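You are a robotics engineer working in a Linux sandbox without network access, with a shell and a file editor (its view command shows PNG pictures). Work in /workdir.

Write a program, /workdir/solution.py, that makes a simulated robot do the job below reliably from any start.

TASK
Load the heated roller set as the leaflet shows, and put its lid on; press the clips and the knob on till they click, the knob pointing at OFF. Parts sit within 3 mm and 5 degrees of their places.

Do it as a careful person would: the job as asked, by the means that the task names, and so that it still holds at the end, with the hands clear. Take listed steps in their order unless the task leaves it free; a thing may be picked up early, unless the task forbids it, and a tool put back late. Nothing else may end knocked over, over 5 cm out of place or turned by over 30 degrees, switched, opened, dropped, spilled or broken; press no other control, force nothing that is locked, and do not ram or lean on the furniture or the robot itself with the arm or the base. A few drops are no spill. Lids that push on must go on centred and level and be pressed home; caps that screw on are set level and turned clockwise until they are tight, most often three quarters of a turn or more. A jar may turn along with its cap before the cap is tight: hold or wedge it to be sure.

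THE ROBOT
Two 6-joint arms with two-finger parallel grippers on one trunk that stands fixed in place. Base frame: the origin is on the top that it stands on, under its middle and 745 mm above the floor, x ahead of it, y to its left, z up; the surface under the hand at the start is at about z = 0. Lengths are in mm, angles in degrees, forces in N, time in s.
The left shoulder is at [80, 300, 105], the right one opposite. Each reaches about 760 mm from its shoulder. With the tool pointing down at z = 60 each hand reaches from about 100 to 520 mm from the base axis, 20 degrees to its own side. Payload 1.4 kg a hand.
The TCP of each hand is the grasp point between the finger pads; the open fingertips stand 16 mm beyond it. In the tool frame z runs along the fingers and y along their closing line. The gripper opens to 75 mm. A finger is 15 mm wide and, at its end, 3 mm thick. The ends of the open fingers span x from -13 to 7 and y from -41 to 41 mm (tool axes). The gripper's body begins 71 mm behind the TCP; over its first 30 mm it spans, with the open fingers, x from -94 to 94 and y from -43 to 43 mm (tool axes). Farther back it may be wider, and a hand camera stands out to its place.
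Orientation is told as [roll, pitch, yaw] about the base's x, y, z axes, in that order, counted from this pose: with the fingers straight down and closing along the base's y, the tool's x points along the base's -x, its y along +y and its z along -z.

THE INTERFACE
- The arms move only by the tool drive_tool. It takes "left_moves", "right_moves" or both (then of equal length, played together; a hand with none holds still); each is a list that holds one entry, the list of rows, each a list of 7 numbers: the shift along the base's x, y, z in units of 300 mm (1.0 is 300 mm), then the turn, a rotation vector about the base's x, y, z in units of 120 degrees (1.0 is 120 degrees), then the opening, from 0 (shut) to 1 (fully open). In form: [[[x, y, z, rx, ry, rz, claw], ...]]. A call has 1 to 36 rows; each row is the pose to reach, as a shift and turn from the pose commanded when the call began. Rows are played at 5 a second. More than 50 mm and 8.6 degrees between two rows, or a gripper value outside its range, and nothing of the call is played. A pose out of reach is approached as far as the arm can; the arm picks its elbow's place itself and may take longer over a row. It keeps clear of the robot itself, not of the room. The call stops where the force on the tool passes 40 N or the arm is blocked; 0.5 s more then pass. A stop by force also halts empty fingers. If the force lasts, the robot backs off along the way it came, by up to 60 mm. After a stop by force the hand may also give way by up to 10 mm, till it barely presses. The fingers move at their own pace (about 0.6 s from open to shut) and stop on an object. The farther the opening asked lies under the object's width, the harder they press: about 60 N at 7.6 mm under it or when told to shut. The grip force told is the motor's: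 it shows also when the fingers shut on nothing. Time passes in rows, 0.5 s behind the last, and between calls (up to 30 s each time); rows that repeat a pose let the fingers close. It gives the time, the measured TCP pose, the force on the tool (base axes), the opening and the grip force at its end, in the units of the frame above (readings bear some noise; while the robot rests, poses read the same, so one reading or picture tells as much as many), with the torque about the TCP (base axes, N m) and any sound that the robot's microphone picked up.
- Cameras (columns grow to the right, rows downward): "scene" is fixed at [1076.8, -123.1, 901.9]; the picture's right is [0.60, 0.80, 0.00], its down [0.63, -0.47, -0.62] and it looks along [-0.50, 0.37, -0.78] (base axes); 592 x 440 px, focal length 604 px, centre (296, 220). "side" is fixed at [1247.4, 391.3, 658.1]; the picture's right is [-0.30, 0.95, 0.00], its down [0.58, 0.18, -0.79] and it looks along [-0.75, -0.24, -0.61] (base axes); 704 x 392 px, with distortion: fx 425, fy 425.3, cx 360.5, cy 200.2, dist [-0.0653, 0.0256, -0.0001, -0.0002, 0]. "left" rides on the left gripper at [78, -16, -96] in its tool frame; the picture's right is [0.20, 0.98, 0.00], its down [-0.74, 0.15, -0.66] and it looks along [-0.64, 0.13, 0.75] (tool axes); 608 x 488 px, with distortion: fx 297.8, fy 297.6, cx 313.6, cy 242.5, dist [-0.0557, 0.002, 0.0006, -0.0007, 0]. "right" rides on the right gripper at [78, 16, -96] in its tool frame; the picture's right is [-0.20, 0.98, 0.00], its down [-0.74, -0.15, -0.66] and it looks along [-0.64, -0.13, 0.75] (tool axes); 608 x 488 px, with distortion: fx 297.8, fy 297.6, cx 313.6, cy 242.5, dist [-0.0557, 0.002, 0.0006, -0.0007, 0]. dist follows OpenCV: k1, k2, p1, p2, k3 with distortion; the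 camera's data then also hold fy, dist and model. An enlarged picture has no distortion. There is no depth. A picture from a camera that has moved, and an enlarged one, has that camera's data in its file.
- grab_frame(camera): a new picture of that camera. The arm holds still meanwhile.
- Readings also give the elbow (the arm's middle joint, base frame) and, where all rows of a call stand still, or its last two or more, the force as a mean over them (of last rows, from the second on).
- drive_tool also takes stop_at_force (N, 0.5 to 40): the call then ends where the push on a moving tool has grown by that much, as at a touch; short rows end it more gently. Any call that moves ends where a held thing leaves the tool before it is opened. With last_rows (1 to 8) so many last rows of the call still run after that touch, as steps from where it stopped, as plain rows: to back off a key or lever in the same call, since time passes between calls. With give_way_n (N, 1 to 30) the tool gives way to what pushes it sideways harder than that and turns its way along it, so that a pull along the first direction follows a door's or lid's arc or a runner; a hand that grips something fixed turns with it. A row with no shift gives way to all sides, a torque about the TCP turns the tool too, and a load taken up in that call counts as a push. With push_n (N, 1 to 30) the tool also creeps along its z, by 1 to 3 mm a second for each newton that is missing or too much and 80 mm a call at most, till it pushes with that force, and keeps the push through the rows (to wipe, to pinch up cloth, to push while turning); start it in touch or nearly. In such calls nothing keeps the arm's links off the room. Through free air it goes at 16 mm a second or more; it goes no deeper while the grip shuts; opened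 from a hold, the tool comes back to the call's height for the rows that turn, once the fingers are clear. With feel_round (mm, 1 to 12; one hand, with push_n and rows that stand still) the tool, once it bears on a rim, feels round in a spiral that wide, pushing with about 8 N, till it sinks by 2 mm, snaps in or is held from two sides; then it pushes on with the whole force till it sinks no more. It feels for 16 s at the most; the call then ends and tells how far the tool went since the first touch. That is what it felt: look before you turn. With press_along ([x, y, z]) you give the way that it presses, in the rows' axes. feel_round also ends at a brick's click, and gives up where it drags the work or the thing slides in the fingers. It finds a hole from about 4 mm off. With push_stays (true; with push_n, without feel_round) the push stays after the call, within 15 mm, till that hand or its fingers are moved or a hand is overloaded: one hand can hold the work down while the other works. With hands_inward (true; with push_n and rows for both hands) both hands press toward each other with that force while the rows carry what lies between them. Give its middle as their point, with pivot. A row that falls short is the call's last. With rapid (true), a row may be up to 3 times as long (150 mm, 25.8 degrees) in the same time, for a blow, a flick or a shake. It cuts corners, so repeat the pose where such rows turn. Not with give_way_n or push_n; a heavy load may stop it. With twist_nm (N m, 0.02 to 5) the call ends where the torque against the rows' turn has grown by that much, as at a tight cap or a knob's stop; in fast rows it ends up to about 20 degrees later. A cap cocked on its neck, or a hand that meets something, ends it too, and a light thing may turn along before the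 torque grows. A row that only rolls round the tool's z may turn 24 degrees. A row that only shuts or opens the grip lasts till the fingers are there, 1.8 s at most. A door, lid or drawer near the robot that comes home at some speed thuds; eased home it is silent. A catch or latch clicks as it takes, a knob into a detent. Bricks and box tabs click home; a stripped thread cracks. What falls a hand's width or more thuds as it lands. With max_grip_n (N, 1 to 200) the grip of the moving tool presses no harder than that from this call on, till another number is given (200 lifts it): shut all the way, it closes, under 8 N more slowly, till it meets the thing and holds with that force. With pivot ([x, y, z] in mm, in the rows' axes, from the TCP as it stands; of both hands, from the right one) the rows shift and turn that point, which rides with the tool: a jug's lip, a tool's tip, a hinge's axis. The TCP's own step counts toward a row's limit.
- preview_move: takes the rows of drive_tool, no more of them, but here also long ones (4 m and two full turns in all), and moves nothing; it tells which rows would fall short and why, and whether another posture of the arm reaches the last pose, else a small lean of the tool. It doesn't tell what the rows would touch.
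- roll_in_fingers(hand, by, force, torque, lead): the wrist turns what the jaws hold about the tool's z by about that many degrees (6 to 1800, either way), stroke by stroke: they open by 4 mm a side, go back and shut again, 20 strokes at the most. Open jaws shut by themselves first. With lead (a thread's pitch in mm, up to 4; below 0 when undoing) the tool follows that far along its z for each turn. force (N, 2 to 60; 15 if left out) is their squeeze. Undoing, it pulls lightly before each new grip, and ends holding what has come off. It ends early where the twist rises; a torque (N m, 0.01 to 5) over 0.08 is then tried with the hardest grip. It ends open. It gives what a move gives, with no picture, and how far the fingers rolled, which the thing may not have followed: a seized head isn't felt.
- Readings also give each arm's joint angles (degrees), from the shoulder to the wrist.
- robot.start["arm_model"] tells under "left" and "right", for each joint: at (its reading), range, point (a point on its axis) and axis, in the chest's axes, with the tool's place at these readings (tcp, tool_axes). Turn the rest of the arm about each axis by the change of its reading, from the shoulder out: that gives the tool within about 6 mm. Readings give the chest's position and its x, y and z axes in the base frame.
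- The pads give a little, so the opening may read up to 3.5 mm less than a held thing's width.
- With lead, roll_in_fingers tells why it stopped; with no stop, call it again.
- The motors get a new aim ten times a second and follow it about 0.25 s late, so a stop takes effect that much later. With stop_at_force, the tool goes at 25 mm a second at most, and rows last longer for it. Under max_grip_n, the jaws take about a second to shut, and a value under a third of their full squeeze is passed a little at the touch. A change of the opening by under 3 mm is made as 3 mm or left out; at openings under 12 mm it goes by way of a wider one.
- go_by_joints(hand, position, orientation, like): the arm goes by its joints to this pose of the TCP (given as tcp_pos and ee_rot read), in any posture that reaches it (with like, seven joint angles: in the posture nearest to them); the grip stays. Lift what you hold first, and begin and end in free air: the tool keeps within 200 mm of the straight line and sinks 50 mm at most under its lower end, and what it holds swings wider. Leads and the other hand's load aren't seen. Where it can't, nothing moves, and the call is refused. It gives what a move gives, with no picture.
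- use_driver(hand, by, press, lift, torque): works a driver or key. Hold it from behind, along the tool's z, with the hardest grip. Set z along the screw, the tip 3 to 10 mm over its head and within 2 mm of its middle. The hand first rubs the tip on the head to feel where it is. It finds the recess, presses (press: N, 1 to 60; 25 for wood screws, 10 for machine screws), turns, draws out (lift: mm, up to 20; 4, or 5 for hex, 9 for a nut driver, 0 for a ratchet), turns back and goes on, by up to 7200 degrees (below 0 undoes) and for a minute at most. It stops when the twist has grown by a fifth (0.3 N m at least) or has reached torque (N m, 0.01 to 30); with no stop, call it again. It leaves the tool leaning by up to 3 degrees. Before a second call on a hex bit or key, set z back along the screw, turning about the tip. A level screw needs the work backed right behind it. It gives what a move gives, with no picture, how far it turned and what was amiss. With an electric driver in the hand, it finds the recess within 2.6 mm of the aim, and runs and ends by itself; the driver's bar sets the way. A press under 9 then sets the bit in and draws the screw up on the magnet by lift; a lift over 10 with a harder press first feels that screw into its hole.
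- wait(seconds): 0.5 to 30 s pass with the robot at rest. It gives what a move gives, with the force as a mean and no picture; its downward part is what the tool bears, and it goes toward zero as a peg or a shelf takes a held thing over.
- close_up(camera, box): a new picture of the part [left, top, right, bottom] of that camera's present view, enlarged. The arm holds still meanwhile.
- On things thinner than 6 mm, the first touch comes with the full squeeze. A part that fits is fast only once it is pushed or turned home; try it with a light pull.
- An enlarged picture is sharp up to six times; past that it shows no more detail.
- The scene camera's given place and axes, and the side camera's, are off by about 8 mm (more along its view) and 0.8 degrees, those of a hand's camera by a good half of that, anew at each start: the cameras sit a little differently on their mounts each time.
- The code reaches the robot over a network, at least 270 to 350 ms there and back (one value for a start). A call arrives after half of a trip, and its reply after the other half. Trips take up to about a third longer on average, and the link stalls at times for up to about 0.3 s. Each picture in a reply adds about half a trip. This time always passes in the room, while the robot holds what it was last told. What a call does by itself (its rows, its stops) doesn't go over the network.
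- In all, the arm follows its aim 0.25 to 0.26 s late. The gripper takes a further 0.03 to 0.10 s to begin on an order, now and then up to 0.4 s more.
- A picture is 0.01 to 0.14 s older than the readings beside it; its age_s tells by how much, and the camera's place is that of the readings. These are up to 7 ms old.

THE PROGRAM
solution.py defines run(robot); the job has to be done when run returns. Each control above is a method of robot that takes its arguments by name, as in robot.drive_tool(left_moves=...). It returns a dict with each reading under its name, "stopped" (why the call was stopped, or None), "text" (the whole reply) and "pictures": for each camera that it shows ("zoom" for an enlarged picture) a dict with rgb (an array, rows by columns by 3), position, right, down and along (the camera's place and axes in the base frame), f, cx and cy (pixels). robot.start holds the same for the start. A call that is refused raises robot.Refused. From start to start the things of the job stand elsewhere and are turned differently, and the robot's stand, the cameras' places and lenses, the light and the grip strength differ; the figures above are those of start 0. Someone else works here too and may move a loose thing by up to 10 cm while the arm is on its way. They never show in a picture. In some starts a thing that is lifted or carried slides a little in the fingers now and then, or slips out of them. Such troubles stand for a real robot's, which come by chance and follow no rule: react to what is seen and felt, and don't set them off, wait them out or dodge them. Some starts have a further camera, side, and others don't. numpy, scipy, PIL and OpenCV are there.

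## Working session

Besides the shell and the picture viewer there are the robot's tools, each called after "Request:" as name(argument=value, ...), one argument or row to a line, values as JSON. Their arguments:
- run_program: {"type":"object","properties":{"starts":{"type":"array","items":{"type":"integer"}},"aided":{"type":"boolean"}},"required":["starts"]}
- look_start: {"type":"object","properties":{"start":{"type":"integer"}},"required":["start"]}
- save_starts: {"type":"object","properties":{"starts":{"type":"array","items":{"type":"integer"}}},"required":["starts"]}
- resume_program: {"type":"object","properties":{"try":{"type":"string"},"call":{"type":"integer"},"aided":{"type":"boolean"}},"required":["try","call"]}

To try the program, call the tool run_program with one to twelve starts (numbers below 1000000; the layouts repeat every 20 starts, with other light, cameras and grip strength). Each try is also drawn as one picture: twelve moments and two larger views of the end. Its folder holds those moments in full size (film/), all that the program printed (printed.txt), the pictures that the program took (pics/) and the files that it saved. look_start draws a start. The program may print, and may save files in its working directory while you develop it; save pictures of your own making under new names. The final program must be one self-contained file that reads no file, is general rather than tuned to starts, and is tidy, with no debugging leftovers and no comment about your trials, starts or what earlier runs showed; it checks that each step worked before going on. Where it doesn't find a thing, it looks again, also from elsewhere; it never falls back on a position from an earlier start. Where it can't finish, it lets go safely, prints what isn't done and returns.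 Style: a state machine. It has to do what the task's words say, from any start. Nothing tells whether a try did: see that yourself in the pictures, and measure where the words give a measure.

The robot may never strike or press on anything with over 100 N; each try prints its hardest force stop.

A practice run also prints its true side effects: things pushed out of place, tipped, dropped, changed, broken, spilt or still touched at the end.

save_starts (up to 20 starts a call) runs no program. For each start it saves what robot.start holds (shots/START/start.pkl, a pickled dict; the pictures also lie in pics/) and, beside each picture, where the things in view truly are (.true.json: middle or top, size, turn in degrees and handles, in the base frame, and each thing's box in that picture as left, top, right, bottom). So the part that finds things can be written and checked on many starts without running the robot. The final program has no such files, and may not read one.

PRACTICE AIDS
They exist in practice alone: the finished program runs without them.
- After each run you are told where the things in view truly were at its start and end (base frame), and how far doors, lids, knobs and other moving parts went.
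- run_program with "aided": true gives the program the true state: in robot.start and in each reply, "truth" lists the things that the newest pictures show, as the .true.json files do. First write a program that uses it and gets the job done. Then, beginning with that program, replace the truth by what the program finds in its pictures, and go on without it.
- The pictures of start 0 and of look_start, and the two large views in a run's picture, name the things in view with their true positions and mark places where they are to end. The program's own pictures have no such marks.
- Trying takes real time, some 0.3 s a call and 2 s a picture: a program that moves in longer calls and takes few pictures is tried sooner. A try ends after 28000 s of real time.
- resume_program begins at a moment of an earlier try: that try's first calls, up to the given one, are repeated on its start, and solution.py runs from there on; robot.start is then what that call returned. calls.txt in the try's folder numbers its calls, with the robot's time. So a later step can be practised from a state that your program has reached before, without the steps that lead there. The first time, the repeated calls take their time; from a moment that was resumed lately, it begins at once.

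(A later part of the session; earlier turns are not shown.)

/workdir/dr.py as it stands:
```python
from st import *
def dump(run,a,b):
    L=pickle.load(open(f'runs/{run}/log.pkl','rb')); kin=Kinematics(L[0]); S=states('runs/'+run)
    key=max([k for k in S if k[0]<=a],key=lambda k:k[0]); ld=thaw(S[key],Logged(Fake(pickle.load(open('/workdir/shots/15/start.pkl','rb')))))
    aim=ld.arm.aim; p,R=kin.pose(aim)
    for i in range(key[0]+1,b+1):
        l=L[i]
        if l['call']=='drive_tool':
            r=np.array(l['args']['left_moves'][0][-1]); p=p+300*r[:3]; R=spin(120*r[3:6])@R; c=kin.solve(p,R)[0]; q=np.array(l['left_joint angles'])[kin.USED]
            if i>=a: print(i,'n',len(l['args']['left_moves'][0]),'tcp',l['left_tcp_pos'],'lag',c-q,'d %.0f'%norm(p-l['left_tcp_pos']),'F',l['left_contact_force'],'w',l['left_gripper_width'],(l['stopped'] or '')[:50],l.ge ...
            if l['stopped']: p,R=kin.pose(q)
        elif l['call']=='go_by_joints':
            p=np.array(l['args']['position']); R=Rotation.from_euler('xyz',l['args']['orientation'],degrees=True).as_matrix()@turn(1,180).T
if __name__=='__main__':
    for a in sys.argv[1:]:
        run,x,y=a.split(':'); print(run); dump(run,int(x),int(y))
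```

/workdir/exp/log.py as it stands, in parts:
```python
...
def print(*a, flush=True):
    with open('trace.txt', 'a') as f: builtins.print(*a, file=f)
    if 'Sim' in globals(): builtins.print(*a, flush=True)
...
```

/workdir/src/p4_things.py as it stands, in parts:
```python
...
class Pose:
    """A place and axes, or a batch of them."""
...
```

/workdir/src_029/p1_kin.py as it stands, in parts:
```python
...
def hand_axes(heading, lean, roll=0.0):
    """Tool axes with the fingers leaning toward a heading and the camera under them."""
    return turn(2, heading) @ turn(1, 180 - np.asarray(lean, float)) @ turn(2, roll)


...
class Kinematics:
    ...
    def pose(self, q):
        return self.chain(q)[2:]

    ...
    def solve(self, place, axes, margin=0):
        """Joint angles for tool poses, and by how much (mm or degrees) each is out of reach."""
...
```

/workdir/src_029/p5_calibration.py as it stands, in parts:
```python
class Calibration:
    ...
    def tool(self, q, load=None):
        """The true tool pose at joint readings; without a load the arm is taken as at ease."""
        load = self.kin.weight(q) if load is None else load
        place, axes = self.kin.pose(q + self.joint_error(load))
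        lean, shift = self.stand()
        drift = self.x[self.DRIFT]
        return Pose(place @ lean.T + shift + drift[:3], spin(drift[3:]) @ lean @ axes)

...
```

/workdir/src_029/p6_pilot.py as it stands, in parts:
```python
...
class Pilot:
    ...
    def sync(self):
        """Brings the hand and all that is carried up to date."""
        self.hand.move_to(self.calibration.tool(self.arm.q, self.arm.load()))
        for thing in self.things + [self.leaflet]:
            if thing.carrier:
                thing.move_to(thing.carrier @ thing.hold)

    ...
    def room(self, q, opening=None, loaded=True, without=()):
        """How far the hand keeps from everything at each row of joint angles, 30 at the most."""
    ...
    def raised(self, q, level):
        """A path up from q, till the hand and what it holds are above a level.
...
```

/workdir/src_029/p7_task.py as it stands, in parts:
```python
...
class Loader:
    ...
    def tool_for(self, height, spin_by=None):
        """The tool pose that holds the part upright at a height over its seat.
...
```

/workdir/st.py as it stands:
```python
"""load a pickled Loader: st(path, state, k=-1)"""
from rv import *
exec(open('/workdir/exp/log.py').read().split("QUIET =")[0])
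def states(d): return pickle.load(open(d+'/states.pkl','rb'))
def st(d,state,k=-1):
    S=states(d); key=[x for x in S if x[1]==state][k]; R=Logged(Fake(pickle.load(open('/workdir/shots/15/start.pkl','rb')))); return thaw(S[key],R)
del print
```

```bash
cd /workdir && for s in 47 51 44 31 52 54 59; do echo "== $s"; grep -B7 -A3 -E "does not come|landed|not between" runs/029_start$s/trace.txt | cut -c1-150; done; echo; grep -h "^inserted" runs/029_*/trace.txt | tr -d '[]' | awk '{printf "%s:%.0f ", $5, $4-$5} END{print ""}' | tr ' ' '\n' | sort | uniq -c | sort -k2,2V | awk '{printf "%s×%s  ",$2,$1}'
```

```text
== 47
[278 583s] grasp
[280 587s] carry
  look #282 due seen 193.0 0.94 1.5 at [558.  155.4 168.9] lean 43 heading -23
    fit small roller [557.6 156.4 116.8] 1.00 0.57 moved [0.5 0.8 0.8]
[282 592s] align
  look #284 due seen 145.0 0.99 12.9 at [598.7 134.4 149.5] lean 43 heading -25
    fit small roller [598.4 134.   97.3] 1.00 0.43 moved [ 0.5 -0.3 -0.1]
align: the hand does not come to its place
[289 606s] recover
[290 608s] carry
  look #292 due seen 159.0 0.95 3.5 at [552.3 148.5 167.2] lean 44 heading -15
== 51
[278 598s] grasp
[280 601s] carry
  look #282 due seen 161.0 0.98 1.1 at [542.3 189.1 174.8] lean 37 heading -9
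    fit small roller [542.6 187.9 121.7] 0.96 0.55 moved [ 0.8 -1.1 -0.2]
[282 606s] align
  look #284 due seen 147.0 0.99 0.9 at [577.6 182.9 155.4] lean 36 heading -8
    fit small roller [576.9 182.7 102.3] 1.00 0.48 moved [-0.2 -0.1  0. ]
align: the hand does not come to its place
[289 619s] recover
[290 621s] carry
  look #292 due seen 161.0 0.98 2.2 at [540.3 188.1 168.8] lean 35 heading -7
== 44
[147 342s] grasp
[149 345s] carry
  look #151 due seen 106.0 0.98 1.9 at [599.9 148.2 171.4] lean 53 heading -20
    fit medium roller [599.7 150.3 119.8] 1.00 0.70 moved [-0.   2.1  0.9]
[151 350s] align
  look #153  seen 61.0 0.97 4.7 at [660.  125.2 151. ] lean 53 heading -21
    fit medium roller [659.2 126.4  99.5] 1.00 0.70 moved [0.3 0.3 0.1]
align: the hand does not come to its place
[158 363s] recover
[159 366s] carry
  look #161 due seen 113.0 1.0 0.9 at [599.2 151.1 169.1] lean 53 heading -21
== 31
[108 274s] grasp
[110 278s] carry
  look #112 due seen 142.0 0.96 0.7 at [565.4 102.8 174.2] lean 52 heading -22
    fit large roller [564.5 103.3 119.7] 1.00 0.65 moved [-1.1  0.5  0.2]
[112 282s] align
  look #114 due seen 99.0 0.98 2.9 at [624.3  76.1 157.2] lean 51 heading -22
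    fit large roller [622.5  76.4 102.8] 1.00 0.47 moved [ 0.2 -0.3  0.2]
align: the hand does not come to its place
[119 295s] recover
[120 297s] carry
  look #122 due seen 144.0 0.95 0.8 at [568.2  99.1 173.9] lean 51 heading -22
== 52
  look #68  seen 45.0 0.98 1.5 at [663.8  68.4 149.3] lean 54 heading -19
    fit large roller [661.2  69.2  98.3] 1.00 0.70 moved [ 0.  -0.1  0.1]
[73 178s] insert
inserted [ 1.4 -0.4 41.4] 16.0
[76 185s] align
  look #78  seen 52.0 0.98 1.9 at [663.5  68.2 147.1] lean 54 heading -20
    fit large roller [660.5  68.8  96.2] 1.00 0.70 moved [ 0.  -0.1  0.1]
align: the hand does not come to its place
[83 197s] recover
[84 199s] carry
[84 199s] set_down
--
[367 742s] insert
inserted [ 3.5 -0.6 12.4] 6.0
[369 746s] release
[371 750s] press
  look #373 due seen 106.0 0.82 5.1 at [429.3  46.7 121.8] lean 14 heading -1
    fit clip [429.7  45.4  52.9] 0.91 1.10 moved [-0.5  0.1  1.7]
seated clip 0.91 1.1 [-0.5  0.1  1.7] [-0.   0.4 -0.2]
press: a finger landed on the clip
[377 759s] recover
[379 763s] verify
  look #380 due seen 165.0 0.92 1.7 at [451.1  30.9 152.8] lean 19 heading -10
== 54
[221 494s] grasp
[223 498s] carry
  look #225 due seen 178.0 0.94 0.3 at [504.1 154.9 171.6] lean 27 heading -19
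    fit medium roller [502.8 155.  120.2] 1.00 0.55 moved [-0.9  0.1  0.4]
[225 501s] align
  look #227 due seen 192.0 0.96 1.0 at [527.7 146.4 153.6] lean 28 heading -19
    fit medium roller [527.4 145.7 102.2] 1.00 0.36 moved [ 0.3 -0.3  0. ]
align: the hand does not come to its place
[232 514s] recover
[233 516s] carry
  look #235 due seen 191.0 0.96 0.6 at [504.3 156.9 174.7] lean 28 heading -20
--
  look #370  seen 59.0 0.81 0.2 at [560.5 290.9  48.9] lean 21 heading 7
[373 775s] grasp
[375 778s] carry
  look #377 due seen 83.0 0.77 4.4 at [429.3 108.4 131.6] lean 21 heading 0
    fit clip [433.  108.5  98.1] 0.47 0.57 moved [0. 0. 0.]
    fit clip [433.  108.5  98.1] 0.48 0.52 moved [0. 0. 0.]
    fit clip [433.7 108.   83.6] 0.96 0.80 moved [ 0.7 -0.5 -5.5]
carry: the clip is not between the fingers as it should be
[378 784s] recover
[379 787s] carry
[379 787s] set_down
== 59
  look #252 due seen 71.0 0.99 2.4 at [644.  161.  150.8] lean 50 heading -10
    fit small roller [642.5 162.   97.8] 1.00 0.64 moved [-0.   0.1  0.1]
[257 540s] insert
inserted [ 1.6  0.1 42. ] 16.0
[260 547s] align
  look #262  seen 66.0 0.98 0.6 at [644.5 162.7 155.6] lean 49 heading -10
    fit small roller [642.8 163.5 102.8] 1.00 0.64 moved [ 0.  -0.   0.1]
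align: the hand does not come to its place
[267 559s] recover
[268 562s] carry
  look #270 due seen 93.0 1.0 1.2 at [587.5 171.  176.9] lean 50 heading -10

×1  1.0:0×2  1.0:1×2  1.0:2×5  1.0:6×2  1.0:10×1  6.0:0×4  6.0:1×3  6.0:2×4  6.0:3×9  6.0:4×3  6.0:5×5  6.0:6×2  6.0:8×2  6.0:-0×1  6.0:-2×1  8.0:0×1  8.0:2×3  8.0:3×1  8.0:5×1  8.0:6×1  8.0:-2×2  10.0:-1×1  16.0:0×7  16.0:1×9  16.0:2×19  16.0:3×17  16.0:4×9  16.0:5×2  16.0:6×4  16.0:7×2  16.0:8×2  16.0:12×1  16.0:15×1  16.0:16×1  16.0:20×1  16.0:25×1  16.0:26×4  16.0:27×3  16.0:-0×7  16.0:-1×21  16.0:-2×12  16.0:-3×7  16.0:-4×8  16.0:-5×2  16.0:-6×2  16.0:-7×2  -2.0:2×2  -2.0:3×3  -2.0:4×2  
```

```bash
cd /workdir && python3 k21.py 029_start51:283:289:small 029_start44:152:158:medium 029_start31:113:119:large 029_start54:226:232:medium 029_start52:67:83:large 029_start59:251:267:small 2>&1 | cut -c1-200 | sed 's/array(//; s/drive //'; python3 dr.py 029_start51:285:289 029_start44:154:158 029_start31:115:119 029_start54:228:232 | cut -c1-150
```

```text
029_start51
283 align tcp [  15.    52.4  155.6] lean 36 head -8 w 20.1 F [8.6, -2.3, 3.1] bel [  14.7   52.3  133.4] tilt [ 0.3 -0. ] | true ([  10.2,   51.4,  137. ]), 2) 
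284 align close  | true ([  10.2,   51.4,  137. ]), 2) 
285 align tcp [  14.8   53.4  155. ] lean 35 head -7 w 20.1 F [2.2, -0.5, -0.3] bel [  14.4   53.3  132.8] tilt [ 0.4 -0.1] | true ([  10.2,   52.4,  136. ]), 2) 
286 align tcp [  13.9   51.7  150.9] lean 35 head -8 w 19.7 F [-6.2, 1.5, -4.0] bel [  13.2   51.6  128.8] tilt [ 1.2 -0. ] | true ([   9.2,   51.4,  132. ]), 2) 
287 align tcp [  14.2   52.2  152.5] lean 35 head -8 w 19.7 F [-6.2, 1.2, -4.1] bel [  13.6   52.2  130.3] tilt [ 0.9 -0.2] | true ([   9.2,   52.4,  133. ]), 2) 
288 align tcp [  12.3   51.3  151.7] lean 35 head -8 w 19.7 F [8.8, -1.2, 3.9] bel [  11.6   51.2  129.5] tilt [ 1.3 -0. ] | true ([   7.2,   51.3,  132. ]), 3) 
289 recove tcp [  16.6   51.1  152.9] lean 36 head -8 w 19.7 F [4.0, -0.2, 0.1] bel [  15.9   51.1  130.8] tilt [-0.2  0.4] | true ([  12.2,   51.5,  134. ]), 2) 
029_start44
152 align tcp [115.8  -0.9 152.4] lean 53 head -21 w 26.1 F [-1.0, 0.7, -1.2] bel [115.4  -0.  131.8] tilt [ 1.  0.] | true ([116. ,  -1.1, 130. ]), 1) 
153 align close  | true ([116. ,  -1.1, 130. ]), 1) 
154 align tcp [116.2  -1.3 153.8] lean 53 head -21 w 26.1 F [-4.9, 0.5, -2.3] bel [115.8  -0.3 133.2] tilt [ 0.8 -0.1] | true ([116. ,  -1.1, 132. ]), 1) 
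155 align tcp [117.   -0.9 149.2] lean 53 head -21 w 26.1 F [-0.9, -0.2, -1.4] bel [ 116.6    0.1  128.5] tilt [ 1.1 -0.3] | true ([117.1,  -0.1, 127. ]), 1) 
156 align tcp [117.7  -0.8 154. ] lean 53 head -21 w 26.1 F [-6.2, 1.7, -3.7] bel [ 117.4    0.1  133.3] tilt [ 0.6 -0.3] | true ([118.1,  -0.1, 132. ]), 1) 
157 align tcp [ 116.6    0.4  152.6] lean 53 head -21 w 26.1 F [-12.7, 3.0, -5.3] bel [ 116.2    1.4  132. ] tilt [ 1.1 -0.3] | true ([116.1,  -0.1, 131. ]), 1) 
158 recove tcp [116.9  -1.3 144.4] lean 52 head -21 w 26.1 F [11.9, -3.9, 2.8] bel [116.2  -0.2 123.9] tilt [ 1.5 -1. ] | true ([116.1,  -0.1, 122. ]), 2) 
029_start31
113 align tcp [ 64.6 -52.8 156.4] lean 51 head -22 w 31.7 F [-8.9, 3.6, -4.7] bel [ 63.  -52.4 132.9] tilt [ 0.7 -0.2] | true ([ 62.8, -50.8, 134. ]), 2) 
114 align close  | true ([ 63.8, -50.8, 134. ]), 2) 
115 align tcp [ 66.6 -52.4 152.2] lean 51 head -22 w 31.7 F [-7.9, 3.2, -4.5] bel [ 64.9 -51.9 128.7] tilt [ 0.9 -0.2] | true ([ 64.8, -51.8, 129. ]), 2) 
116 align tcp [ 66.6 -51.9 153.9] lean 51 head -22 w 31.7 F [3.1, -1.6, 1.1] bel [ 65.  -51.5 130.4] tilt [ 0.7 -0.1] | true ([ 64.9, -52.8, 131. ]), 2) 
117 align tcp [ 66.4 -52.4 153.9] lean 51 head -23 w 31.7 F [3.7, -1.7, 0.8] bel [ 64.8 -52.1 130.4] tilt [ 0.8  0.1] | true ([ 64.9, -52.8, 131. ]), 2) 
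118 align tcp [ 66.2 -52.4 153.8] lean 51 head -23 w 31.7 F [9.0, -3.8, 2.8] bel [ 64.5 -52.  130.2] tilt [ 0.8  0.1] | true ([ 63.9, -52.8, 130. ]), 2) 
119 recove tcp [ 63.9 -51.3 150. ] lean 51 head -23 w 31.7 F [10.2, -3.6, 3.9] bel [ 61.8 -51.  126.7] tilt [ 0.7  0.4] | true ([ 62.9, -52.8, 126. ]), 2) 
029_start54
226 align tcp [-35.6  -0.3 153.8] lean 28 head -19 w 26.0 F [1.1, 0.5, -0.8] bel [-36.3  -0.7 133.4] tilt [-0.4  0.1] | true ([-37.,  -1., 134.]), 1) 
227 align close  | true ([-37.,  -1., 134.]), 1) 
228 align tcp [-38.1  -0.2 151.4] lean 27 head -19 w 26.0 F [-5.3, 1.4, -4.3] bel [-39.1  -0.4 131. ] tilt [ 0.4 -0.3] | true ([-39.,   0., 131.]), 1) 
229 align tcp [-37.6  -0.4 154.4] lean 28 head -19 w 26.0 F [-3.1, 0.6, -2.5] bel [-38.5  -0.6 133.9] tilt [ 0.2 -0.2] | true ([-38.,  -1., 134.]), 1) 
230 align tcp [-39.1   1.3 145.9] lean 26 head -19 w 26.0 F [-1.8, 0.8, -2.9] bel [-40.5   1.3 125.5] tilt [ 1.7 -0.9] | true ([-41.,   1., 126.]), 2) 
231 align tcp [-39.2   2.1 146.2] lean 26 head -19 w 26.0 F [2.3, -0.4, -0.9] bel [-40.7   2.  125.8] tilt [ 1.8 -0.8] | true ([-41.,   0., 126.]), 2) 
232 recove tcp [-37.6  -0.8 154.3] lean 27 head -19 w 26.0 F [-2.6, 1.2, -3.2] bel [-38.5  -1.8 133.9] tilt [ 0.  -0.3] | true ([-39.,  -2., 133.]), 0) 
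029_start52
67 align tcp [117.1 -51.3 149.2] lean 54 head -20 w 32.1 F [-0.1, -0.2, -2.1] bel [115.2 -50.7 129. ] tilt [ 1.1 -0.7] | true ([114.1, -52. , 129. ]), 2) 
68 align close  | true ([114.1, -52. , 129. ]), 2) 
69 align tcp [119.2 -52.3 152. ] lean 55 head -20 w 32.1 F [-3.0, 0.6, -2.0] bel [117.5 -51.9 131.8] tilt [ 0.4 -0.2] | true ([117.1, -53.1, 132. ]), 1) 
70 align tcp [116.6 -50.3 147.9] lean 54 head -20 w 32.1 F [2.0, -1.2, 0.0] bel [114.6 -49.8 127.8] tilt [ 1.5 -0.6] | true ([114.1, -52. , 128. ]), 2) 
71 align tcp [117.8 -52.2 151.7] lean 55 head -20 w 32.1 F [-13.2, 5.3, -6.0] bel [116.  -51.9 131.5] tilt [ 0.9 -0.2] | true ([115.1, -53. , 132. ]), 2) 
72 align tcp [120.  -52.5 149.3] lean 55 head -20 w 32.1 F [8.3, -3.0, 2.8] bel [118.2 -52.  129.1] tilt [ 0.6 -0.6] | true ([118.1, -53.1, 129. ]), 2) 
73 insert tcp [117.6 -51.2 146.6] lean 54 head -20 w 32.1 F [0.8, -0.8, -0.9] bel [115.2 -50.7 126.6] tilt [ 0.9 -0.3] | true ([115.1, -53. , 127. ]), 3) 
74 insert tcp [120.7 -53.7 152.5] lean 55 head -20 w 32.1 F [-5.2, 2.6, -2.5] bel [118.6 -53.4 132.4] tilt [-0.3  0.1] | true ([119.1, -54.1, 132. ]), 1) 
75 insert tcp [117.7 -52.1 142.2] lean 57 head -20 w 32.1 F [-6.7, 2.2, 2.2] bel [116.2 -52.  122.1] tilt [-2.   0.7] | true ([116.1, -53. , 124. ]), 1) 
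76 align tcp [118.4 -51.3 156.9] lean 57 head -20 w 32.1 F [4.7, -3.2, 0.6] bel [116.9 -51.2 136.8] tilt [-1.9  0.7] | true ([117.1, -53.1, 137. ]), 0) 
77 align tcp [116.8 -51.1 147.6] lean 54 head -20 w 32.1 F [12.8, -5.7, 2.1] bel [114.3 -50.6 127.5] tilt [ 0.9 -0.3] | true ([114.1, -53. , 127. ]), 3) 
78 align close  | true ([114.1, -52. , 127. ]), 3) 
79 align tcp [117.5 -51.1 145.4] lean 54 head -20 w 32.1 F [9.8, -3.8, 3.7] bel [115.1 -50.6 125.4] tilt [ 0.7 -0.5] | true ([115.1, -52. , 125. ]), 2) 
80 align tcp [118.4 -51.3 146.3] lean 54 head -20 w 32.1 F [0.0, -0.5, -1.6] bel [116.1 -50.8 126.2] tilt [ 0.3 -0.5] | true ([116.1, -52. , 126. ]), 2) 
81 align tcp [116.9 -51.  147.3] lean 54 head -20 w 32.1 F [11.2, -4.9, 2.9] bel [114.5 -50.5 127.2] tilt [ 0.6 -0.4] | true ([114.1, -52. , 126. ]), 3) 
82 align tcp [117.3 -52.2 145.9] lean 54 head -20 w 32.1 F [5.0, -3.0, 0.9] bel [115.  -51.6 125.8] tilt [ 0.5 -0.5] | true ([115.1, -52. , 126. ]), 2) 
83 recove tcp [116.6 -52.1 160.7] lean 56 head -19 w 32.1 F [-11.4, 4.9, -4.6] bel [114.6 -51.5 140.7] tilt [-1.3 -0.1] | true ([115.1, -51. , 142. ]), 1) 
029_start59
251 align tcp [ 115.9   50.8  150.8] lean 50 head -10 w 20.0 F [2.4, -0.7, -0.3] bel [ 115.    51.5  128.7] tilt [ 1.  -0.4] | true ([ 115.1,   51. ,  129. ]), 2) 
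252 align close  | true ([ 115.1,   51. ,  129. ]), 2) 
253 align tcp [ 116.1   52.2  150.8] lean 50 head -9 w 20.0 F [-7.3, 1.1, -4.6] bel [ 115.3   53.   128.7] tilt [ 0.9 -0.7] | true ([ 115.1,   52. ,  129. ]), 2) 
254 align tcp [ 119.1   50.8  154. ] lean 51 head -9 w 20.0 F [6.4, -0.2, 1.4] bel [ 118.6   51.6  131.9] tilt [-0.1 -0.8] | true ([ 119.1,   52.1,  132. ]), 1) 
255 align tcp [ 115.8   51.3  151.3] lean 50 head -9 w 20.0 F [-6.0, 2.6, -3.4] bel [ 115.    52.3  129.2] tilt [ 0.9 -1. ] | true ([ 115.1,   53. ,  129. ]), 2) 
256 align tcp [ 116.5   51.3  151.8] lean 50 head -9 w 20.0 F [-3.9, 2.1, -2.7] bel [ 115.7   52.2  129.7] tilt [ 0.7 -1.1] | true ([ 116.1,   53. ,  130. ]), 2) 
257 insert tcp [ 116.3   50.1  151.7] lean 50 head -9 w 20.0 F [-4.4, 1.3, -2.8] bel [ 115.3   51.1  129.7] tilt [ 0.1 -1. ] | true ([ 116.1,   53. ,  130. ]), 2) 
258 insert tcp [ 118.4   49.4  145.9] lean 50 head -9 w 20.0 F [-7.0, 1.8, -2.9] bel [ 117.3   50.5  123.9] tilt [ 0.3 -1.2] | true ([ 118.1,   51.1,  124. ]), 2) 
259 insert tcp [ 117.    51.2  145.4] lean 52 head -10 w 20.0 F [2.2, 0.7, 7.5] bel [ 116.8   51.7  123.4] tilt [-2.2  0.4] | true ([ 117.1,   52.1,  124. ]), 1) 
260 align tcp [ 116.2   50.6  157. ] lean 52 head -10 w 20.0 F [1.1, 0.0, 1.0] bel [ 115.8   51.1  134.9] tilt [-1.8  0.2] | true ([ 116.1,   52. ,  134. ]), 0) 
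261 align tcp [ 116.    51.2  156. ] lean 50 head -10 w 20.0 F [5.7, -1.1, 0.7] bel [ 114.7   51.9  134. ] tilt [ 0.7 -0.2] | true ([ 115.1,   52. ,  133. ]), 2) 
262 align close  | true ([ 115.1,   52. ,  133. ]), 2) 
263 align tcp [ 119.3   50.5  148.9] lean 49 head -10 w 20.0 F [3.9, 0.7, 0.0] bel [ 118.    51.2  127. ] tilt [ 0.8 -0.2] | true ([ 118.1,   52.1,  126. ]), 2) 
264 align tcp [ 117.2   51.4  154.8] lean 50 head -9 w 20.0 F [-7.9, 2.2, -4.6] bel [ 116.    52.2  132.8] tilt [ 0.5 -0.5] | true ([ 116.1,   54. ,  133. ]), 2) 
265 align tcp [ 117.9   51.2  150.4] lean 49 head -9 w 20.0 F [-9.0, 2.9, -5.6] bel [ 116.5   52.1  128.4] tilt [ 0.9 -0.6] | true ([ 117.1,   53.1,  128. ]), 2) 
266 align tcp [ 117.6   51.7  158.1] lean 50 head -9 w 20.0 F [-0.7, 1.1, -0.3] bel [ 116.5   52.7  136.1] tilt [ 0.2 -0.9] | true ([ 117.1,   54.1,  136. ]), 2) 
267 recove tcp [ 115.8   52.   149.2] lean 48 head -9 w 20.0 F [-7.6, 2.0, -4.5] bel [ 113.9   53.   127.3] tilt [ 1.2 -0.9] | true ([ 115.1,   54. ,  127. ]), 3) 
029_start51
285 n 5 tcp [571.0, 186.0, 150.2] lag [ 0.2 -0.3 -0.2 -0.1 -0.   0.3] d 5 F [2.2, -0.5, -0.3] w 20.1  
286 n 5 tcp [569.7, 184.5, 146.8] lag [-0.  -0.7 -0.1 -0.4 -0.1  0.2] d 8 F [-6.2, 1.5, -4.0] w 19.7  
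287 n 5 tcp [570.2, 185.0, 147.2] lag [ 0.1 -0.6 -0.2 -0.4 -0.1  0. ] d 8 F [-6.2, 1.2, -4.1] w 19.7  
288 n 5 tcp [568.3, 184.5, 147.0] lag [-0.  -0.4 -0.6 -0.4 -0.  -0.2] d 9 F [8.8, -1.2, 3.9] w 19.7  
289 n 5 tcp [573.0, 184.2, 148.4] lag [ 0.  -0.6 -0.2  0.4  0.   0.1] d 6 F [4.0, -0.2, 0.1] w 19.7  
029_start44
154 n 5 tcp [669.9, 120.8, 166.0] lag [ 0.  -0.2  0.5 -0.4  0.2  0.1] d 0 F [-4.9, 0.5, -2.3] w 26.1  
155 n 5 tcp [670.6, 120.8, 160.6] lag [ 0.  -0.6  0.4 -0.3  0.2  0.1] d 5 F [-0.9, -0.2, -1.4] w 26.1  
156 n 5 tcp [670.9, 121.2, 165.7] lag [ 0.1 -0.5  1.  -0.6  0.2  0.1] d 1 F [-6.2, 1.7, -3.7] w 26.1  
157 n 5 tcp [670.0, 122.7, 163.9] lag [ 0.2 -0.3  0.6 -0.7  0.2  0.1] d 3 F [-12.7, 3.0, -5.3] w 26.1  
158 n 5 tcp [670.8, 121.4, 156.2] lag [ 0.  -1.1  0.6 -0.8 -0.   0.1] d 10 F [11.9, -3.9, 2.8] w 26.1  
029_start31
115 n 5 tcp [620.7, 79.7, 146.0] lag [ 0.1 -0.6  0.  -0.3  0.  -0.1] d 7 F [-7.9, 3.2, -4.5] w 31.7  
116 n 5 tcp [620.9, 80.3, 147.6] lag [ 0.1 -0.5 -0.1 -0.1 -0.   0. ] d 6 F [3.1, -1.6, 1.1] w 31.7  
117 n 5 tcp [620.7, 79.8, 147.7] lag [-0.  -0.5 -0.  -0.2 -0.2  0. ] d 6 F [3.7, -1.7, 0.8] w 31.7  
118 n 5 tcp [620.5, 80.2, 147.3] lag [-0.  -0.4 -0.3 -0.1 -0.1  0.3] d 6 F [9.0, -3.8, 2.8] w 31.7  
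119 n 5 tcp [618.4, 80.1, 143.5] lag [-0.1 -0.4 -0.7 -0.3 -0.2  0.2] d 10 F [10.2, -3.6, 3.9] w 31.7  
029_start54
228 n 5 tcp [513.8, 145.8, 148.3] lag [-0.  -0.3 -0.3 -0.2  0.2  0. ] d 5 F [-5.3, 1.4, -4.3] w 26.0  
229 n 5 tcp [514.5, 145.5, 151.6] lag [-0.  -0.3  0.3 -0.5  0.1 -0.1] d 2 F [-3.1, 0.6, -2.5] w 26.0  
230 n 5 tcp [512.6, 146.6, 143.6] lag [ 0.1 -1.1 -0.1 -0.9  0.1  0.1] d 10 F [-1.8, 0.8, -2.9] w 26.0  
231 n 5 tcp [513.0, 147.2, 144.0] lag [ 0.2 -0.9 -0.5 -0.8  0.1  0.2] d 11 F [2.3, -0.4, -0.9] w 26.0  
232 n 5 tcp [514.2, 144.7, 151.1] lag [-0.  -0.4 -0.4 -0.2  0.2 -0. ] d 6 F [-2.6, 1.2, -3.2] w 26.0  
```

```bash
cd /workdir && cat > k15.py <<'E'
from st import *
np.set_printoptions(precision=0,suppress=True,linewidth=220)
L=st(sys.argv[1],'align',int(sys.argv[2])); p=L.pilot; part=L.part; p.sync()
goal=p.calibration.solve(L.tool_for(part.HOVER))[0]; print('from',p.arm.q,'to',goal,'room',p.room(goal[None]),p.room(p.arm.q[None]))
ends = p.kin.pose(np.array([p.arm.q, goal]))[1]; halfway = Rotation.from_matrix(ends).mean().as_matrix()
homes,sh=p.calibration.solve(Pose(p.kin.base + [[270, -90, 250], [310, -70, 250]],[halfway, hand_axes(-13, 35)])); print('home',homes,sh)
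for level in (135,175):
    up,down=p.raised(p.arm.q,level),p.raised(goal,level)[::-1]
    print(level,'up',p.room(up),'down',p.room(down),up[-1],down[0])
    for across in [np.linspace(up[-1],down[0],16)]+[np.r_[np.linspace(up[-1],home,8),np.linspace(home,down[0],8)] for home in homes]:
      T=p.calibration.tool(across)@part.hold
      print('  across',p.room(across),'\n  tilt',np.degrees(np.arccos(T.axes[:,2,2])),'\n  xyz',T.place[::3].ravel())
      print('  w/o things',p.room(across,without=p.things+[p.bench,p.leaflet]),'unloaded',p.room(across,loaded=False))
E
python3 k15.py runs/029_start57 -3; python3 k15.py runs/029_start42 -1 | head -12; cat src/p1_kin.py
```

```text
from [ 27.   6.  81.  83.  42. -82.] to [18. 34. 49. 49. 96.  4.] room [28.] [-5.]
home [[  2. -17.  98.  65.  49. -50.]
 [ 12.  -7.  86.  65.  89.  -2.]] [0. 0.]
135 up [ -5.  -6.  -8.  -9. -11. -13. -14. -15.] down [30. 30. 30. 30. 30. 30. 29. 28.] [ 27.   6.  79.  83.  42. -82.] [18. 35. 45. 51. 96.  4.]
  across [-15. -34. -15.  -5.  -1.  -9. -17. -16. -18. -17. -14.  -9.   1.  13.  20.  30.] 
  tilt [ 5.  4.  6.  8. 10. 11. 12. 13. 13. 13. 12. 10.  9.  6.  3.  0.] 
  xyz [310.  65. 142. 365.  92. 132. 417. 113. 129. 469. 127. 128. 525. 135. 129. 586. 141. 135.]
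  w/o things [30. 30. 30. 30. 30. 30. 30. 30. 30. 30. 30. 30. 30. 30. 30. 30.] unloaded [30. 30. 30. 30. 30. 30. 30. 30. 30. 30. 30. 30. 30. 30. 30. 30.]
  across [-15.  -9.  30.  30.  30.  30.  30.  30.  30.  30.  30.  30.  30.  30.  30.  30.] 
  tilt [5. 4. 4. 4. 4. 4. 3. 3. 3. 2. 4. 5. 5. 4. 3. 0.] 
  xyz [310.  65. 142. 330. 131. 150. 336. 191. 156. 369. 213. 162. 477. 197. 161. 586. 141. 135.]
  w/o things [30. 30. 30. 30. 30. 30. 30. 30. 30. 30. 30. 30. 30. 30. 30. 30.] unloaded [30. 30. 30. 30. 30. 30. 30. 30. 30. 30. 30. 30. 30. 30. 30. 30.]
  across [-15.  12.  27.  30.  30.  30.  30.  30.  30.  30.  30.  30.  30.  30.  30.  30.] 
  tilt [ 5.  5. 10. 14. 16. 17. 16. 13. 13. 11.  9.  8.  6.  4.  2.  0.] 
  xyz [310.  65. 142. 327. 162. 140. 340. 221. 153. 386. 224. 163. 491. 186. 160. 586. 141. 135.]
  w/o things [30. 30. 30. 30. 30. 30. 30. 30. 30. 30. 30. 30. 30. 30. 30. 30.] unloaded [30. 30. 30. 30. 30. 30. 30. 30. 30. 30. 30. 30. 30. 30. 30. 30.]
175 up [ -5. -15. -21. -31. -43. -55. -67. -79.] down [30. 30. 30. 30. 30. 30. 30. 28.] [ 27.  10.  63.  83.  42. -82.] [18. 29. 49. 49. 96.  4.]
  across [-79. -66. -39. -31. -27. -33. -33. -26. -17.  -5.   9.  26.  30.  30.  30.  30.] 
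  tilt [15. 13. 12. 12. 11. 11. 11. 11. 11. 10.  9.  7.  6.  4.  3.  5.] 
  xyz [360.  39. 195. 406.  72. 179. 447. 100. 171. 488. 120. 167. 532. 132. 166. 582. 142. 171.]
  w/o things [30. 30. 30. 30. 30. 30. 30. 30. 30. 30. 30. 30. 30. 30. 30. 30.] unloaded [30. 30. 30. 30. 30. 30. 30. 30. 30. 30. 30. 30. 30. 30. 30. 30.]
  across [-79. -37.  12.  30.  30.  30.  30.  30.  30.  30.  30.  30.  30.  30.  30.  30.] 
  tilt [15. 14. 12. 10.  8.  7.  5.  3.  3.  2.  3.  4.  4.  3.  2.  5.] 
  xyz [360.  39. 195. 361. 122. 185. 344. 190. 165. 368. 213. 163. 474. 197. 175. 582. 142. 171.]
  w/o things [30. 30. 30. 30. 30. 30. 30. 30. 30. 30. 30. 30. 30. 30. 30. 30.] unloaded [30. 30. 30. 30. 30. 30. 30. 30. 30. 30. 30. 30. 30. 30. 30. 30.]
  across [-79. -13.  30.  30.  30.  30.  30.  30.  30.  30.  30.  30.  30.  30.  30.  30.] 
  tilt [15. 10.  9. 10. 13. 14. 14. 13. 13. 10.  8.  5.  3.  0.  2.  5.] 
  xyz [360.  39. 195. 359. 150. 170. 348. 219. 161. 385. 224. 165. 488. 187. 175. 582. 142. 171.]
  w/o things [30. 30. 30. 30. 30. 30. 30. 30. 30. 30. 30. 30. 30. 30. 30. 30.] unloaded [30. 30. 30. 30. 30. 30. 30. 30. 30. 30. 30. 30. 30. 30. 30. 30.]
from [ 29.  -3. 113.  63.  41. -82.] to [20. 37. 43. 53. 96.  4.] room [28.] [30.]
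home [[  1. -13.  94.  71.  47. -55.]
 [ 12.  -7.  86.  66.  88.  -3.]] [0. 0.]
135 up [30. 30. 30. 30. 30. 30. 30. 30.] down [30. 30. 30. 30. 30. 30. 29. 28.] [ 29.  -1.  87.  83.  41. -82.] [20. 39. 39. 56. 96.  4.]
  across [ 30.   8.  18.  16.   9.   1.  -4.  -9. -10.  -9.  -7.  -2.   8.  19.  22.  30.] 
  tilt [ 3.  3.  5.  8. 10. 11. 12. 13. 13. 13. 12. 11.  9.  6.  3.  0.] 
  xyz [269.  73. 137. 332.  93. 133. 394. 108. 133. 454. 116. 133. 517. 119. 133. 585. 122. 135.]
  w/o things [30. 30. 30. 30. 30. 30. 30. 30. 30. 30. 30. 30. 30. 30. 30. 30.] unloaded [30. 30. 30. 30. 30. 30. 30. 30. 30. 30. 30. 30. 30. 30. 30. 30.]
  across [30. 30. 30. 30. 30. 30. 30. 30. 30. 30. 30. 30. 30. 30. 30. 30.] 
  tilt [3. 3. 2. 2. 2. 1. 1. 1. 1. 2. 5. 7. 7. 6. 3. 0.] 
  xyz [269.  73. 137. 304. 131. 145. 327. 189. 154. 365. 212. 161. 476. 190. 159. 585. 122. 135.]
  w/o things [30. 30. 30. 30. 30. 30. 30. 30. 30. 30. 30. 30. 30. 30. 30. 30.] unloaded [30. 30. 30. 30. 30. 30. 30. 30. 30. 30. 30. 30. 30. 30. 30. 30.]
"""Loads the heated roller set with the left arm: rollers, clips, knob, lid.

Lengths are in mm, angles in degrees and forces in N.
"""
from functools import cached_property, partial
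from itertools import islice, product

import cv2
import numpy as np
from scipy.spatial.transform import Rotation

X, Y, Z = np.eye(3)
SHOULDER, WRIST = np.eye(6)[[1, 3]]


def turn(axis, degrees):
    """Rotation matrices about the x, y or z axis (0, 1, 2)."""
    angle = np.radians(degrees)
    i, j = (axis + 1) % 3, (axis + 2) % 3
    m = np.zeros(np.shape(angle) + (3, 3))
    m[..., axis, axis] = 1
    m[..., i, i] = m[..., j, j] = np.cos(angle)
    m[..., j, i] = np.sin(angle)
    m[..., i, j] = -np.sin(angle)
    return m


def spin(vector):
    """Rotation matrix of a rotation vector."""
    return cv2.Rodrigues(np.radians(np.asarray(vector, float)))[0]


def spin_of(matrix):
    return Rotation.from_matrix(matrix).as_rotvec(degrees=True)


def hand_axes(heading, lean, roll=0.0):
    """Tool axes with the fingers leaning toward a heading and the camera under them."""
    return turn(2, heading) @ turn(1, 180 - np.asarray(lean, float)) @ turn(2, roll)


def bearing(vector):
    return np.degrees(np.arctan2(vector[1], vector[0]))


def wrap(degrees, period=360):
    return (degrees + period / 2) % period - period / 2


def norm(vectors):
    return np.linalg.norm(vectors, axis=-1)


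class Kinematics:
    """Closed-form kinematics of the left arm, measured off the robot's own model."""

    USED = [0, 1, 3, 4, 5, 6]
    MASSES = np.array([1.2, 1.0, 0.45, 1.1])

    def __init__(self, start):
        model = start["arm_model"]["left"]
        at = np.array(model["at"])[self.USED]
        chest = np.array(start["chest position"])
        points = np.array(model["point"])[self.USED] + chest
        self.limits = np.array(model["range"])[self.USED] + [3, -3]
        self.base = points[0] * [1, 1, 0]
        flat = (points - self.base) @ turn(2, -at[0])
        self.shoulder = flat[1] * [1, 0, 1]
        upper, fore, wrist = np.diff(flat[1:5], axis=0)
        self.bend = bearing(fore[[2, 0]]) - at[1] - at[2]
        along = turn(1, at[1:4].sum())[:, 2]
        self.links = np.array([norm(upper), norm(fore), wrist @ along])
        pivot = self.base + turn(2, -at[0]) @ (flat[3] + self.links[2] * along)
        self.tool = np.array(model["tool_axes"]) @ (np.array(model["tcp"]) + chest - pivot)
        self.limits[2, 0] = 5 - self.bend

    def chain(self, q):
        """The six joints' points and axes, and the tool's place and axes."""
        yaw = turn(2, -q[..., 0])
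        pitch = np.cumsum(q[..., 1:4], -1) + [0, self.bend, 0]
        steps = self.links[:, None] * turn(1, pitch)[..., 2]
        flat = np.concatenate([0 * steps[..., :1, :], np.cumsum(steps, -2)], -2) + self.shoulder
        joints = self.base + flat @ np.swapaxes(yaw, -1, -2)
        wrist = yaw @ turn(1, pitch[..., 2])
        axes = wrist @ turn(0, 90 - q[..., 4]) @ turn(2, -q[..., 5])
        side = yaw[..., 1]
        lines = np.stack([-yaw[..., 2], side, side, side, -wrist[..., 0], -axes[..., 2]], -2)
        points = joints[..., [0, 0, 1, 2, 3, 3], :]
        points[..., 0, :] = self.base
        return points, lines, joints[..., 3, :] + axes @ self.tool, axes

    def pose(self, q):
        return self.chain(q)[2:]

    def jacobian(self, q, point=None):
        """Shift of a point on the tool, and the tool's turn, for a degree of each joint."""
        points, lines, place, _ = self.chain(q)
        point = place if point is None else point
        return np.vstack([np.radians(np.cross(lines, point - points)).T, lines.T])

    def weight(self, q):
        """The torque of the arm's own weight about each joint, in N m."""
        points, lines, _, axes = self.chain(q)
        middles = np.stack([points[..., 1:3, :].mean(-2), points[..., 2:4, :].mean(-2),
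                            points[..., 4, :], points[..., 4, :] + 40 * axes[..., 2]], -2)
        arms = middles[..., None, :, :] - points[..., :, None, :]
        levers = (np.cross(arms, -Z) * lines[..., :, None, :]).sum(-1)
        carried = np.arange(4) >= np.array([0, 0, 1, 2, 3, 3])[:, None]
        return 0.00981 * (levers * carried) @ self.MASSES

    def solve(self, place, axes, margin=0):
        """Joint angles for tool poses, and by how much (mm or degrees) each is out of reach."""
        pivot = place - axes @ self.tool - self.base
        yaw = -np.degrees(np.arctan2(pivot[..., 1], pivot[..., 0]))
        m = turn(2, yaw) @ axes
        pitch = np.degrees(np.arctan2(m[..., 0, 2], m[..., 2, 2]))
        pitch = wrap(pitch - 150) + 150
        upper, fore, wrist = self.links
        out = norm(pivot[..., :2]) - self.shoulder[0] - wrist * np.sin(np.radians(pitch))
        up = pivot[..., 2] - self.shoulder[2] - wrist * np.cos(np.radians(pitch))
        span = np.hypot(out, up)
        elbow = np.arccos(np.clip((span ** 2 - upper ** 2 - fore ** 2) / (2 * upper * fore), -1, 1))
        elbow = np.maximum(elbow, np.radians(self.limits[2, 0] + self.bend + margin))
        reached = np.array([fore * np.sin(elbow), upper + fore * np.cos(elbow)])
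        shoulder = np.degrees(np.arctan2(out, up) - np.arctan2(*reached))
        elbow = np.degrees(elbow) - self.bend
        q = np.stack([yaw, shoulder, elbow, pitch - shoulder - elbow,
                      90 + np.degrees(np.arcsin(np.clip(m[..., 1, 2], -1, 1))),
                      -np.degrees(np.arctan2(m[..., 1, 0], m[..., 1, 1]))], -1)
        kept = np.clip(q, *self.limits.T)
        return kept, abs(span - np.hypot(*reached)) + abs(q - kept).max(-1)
```

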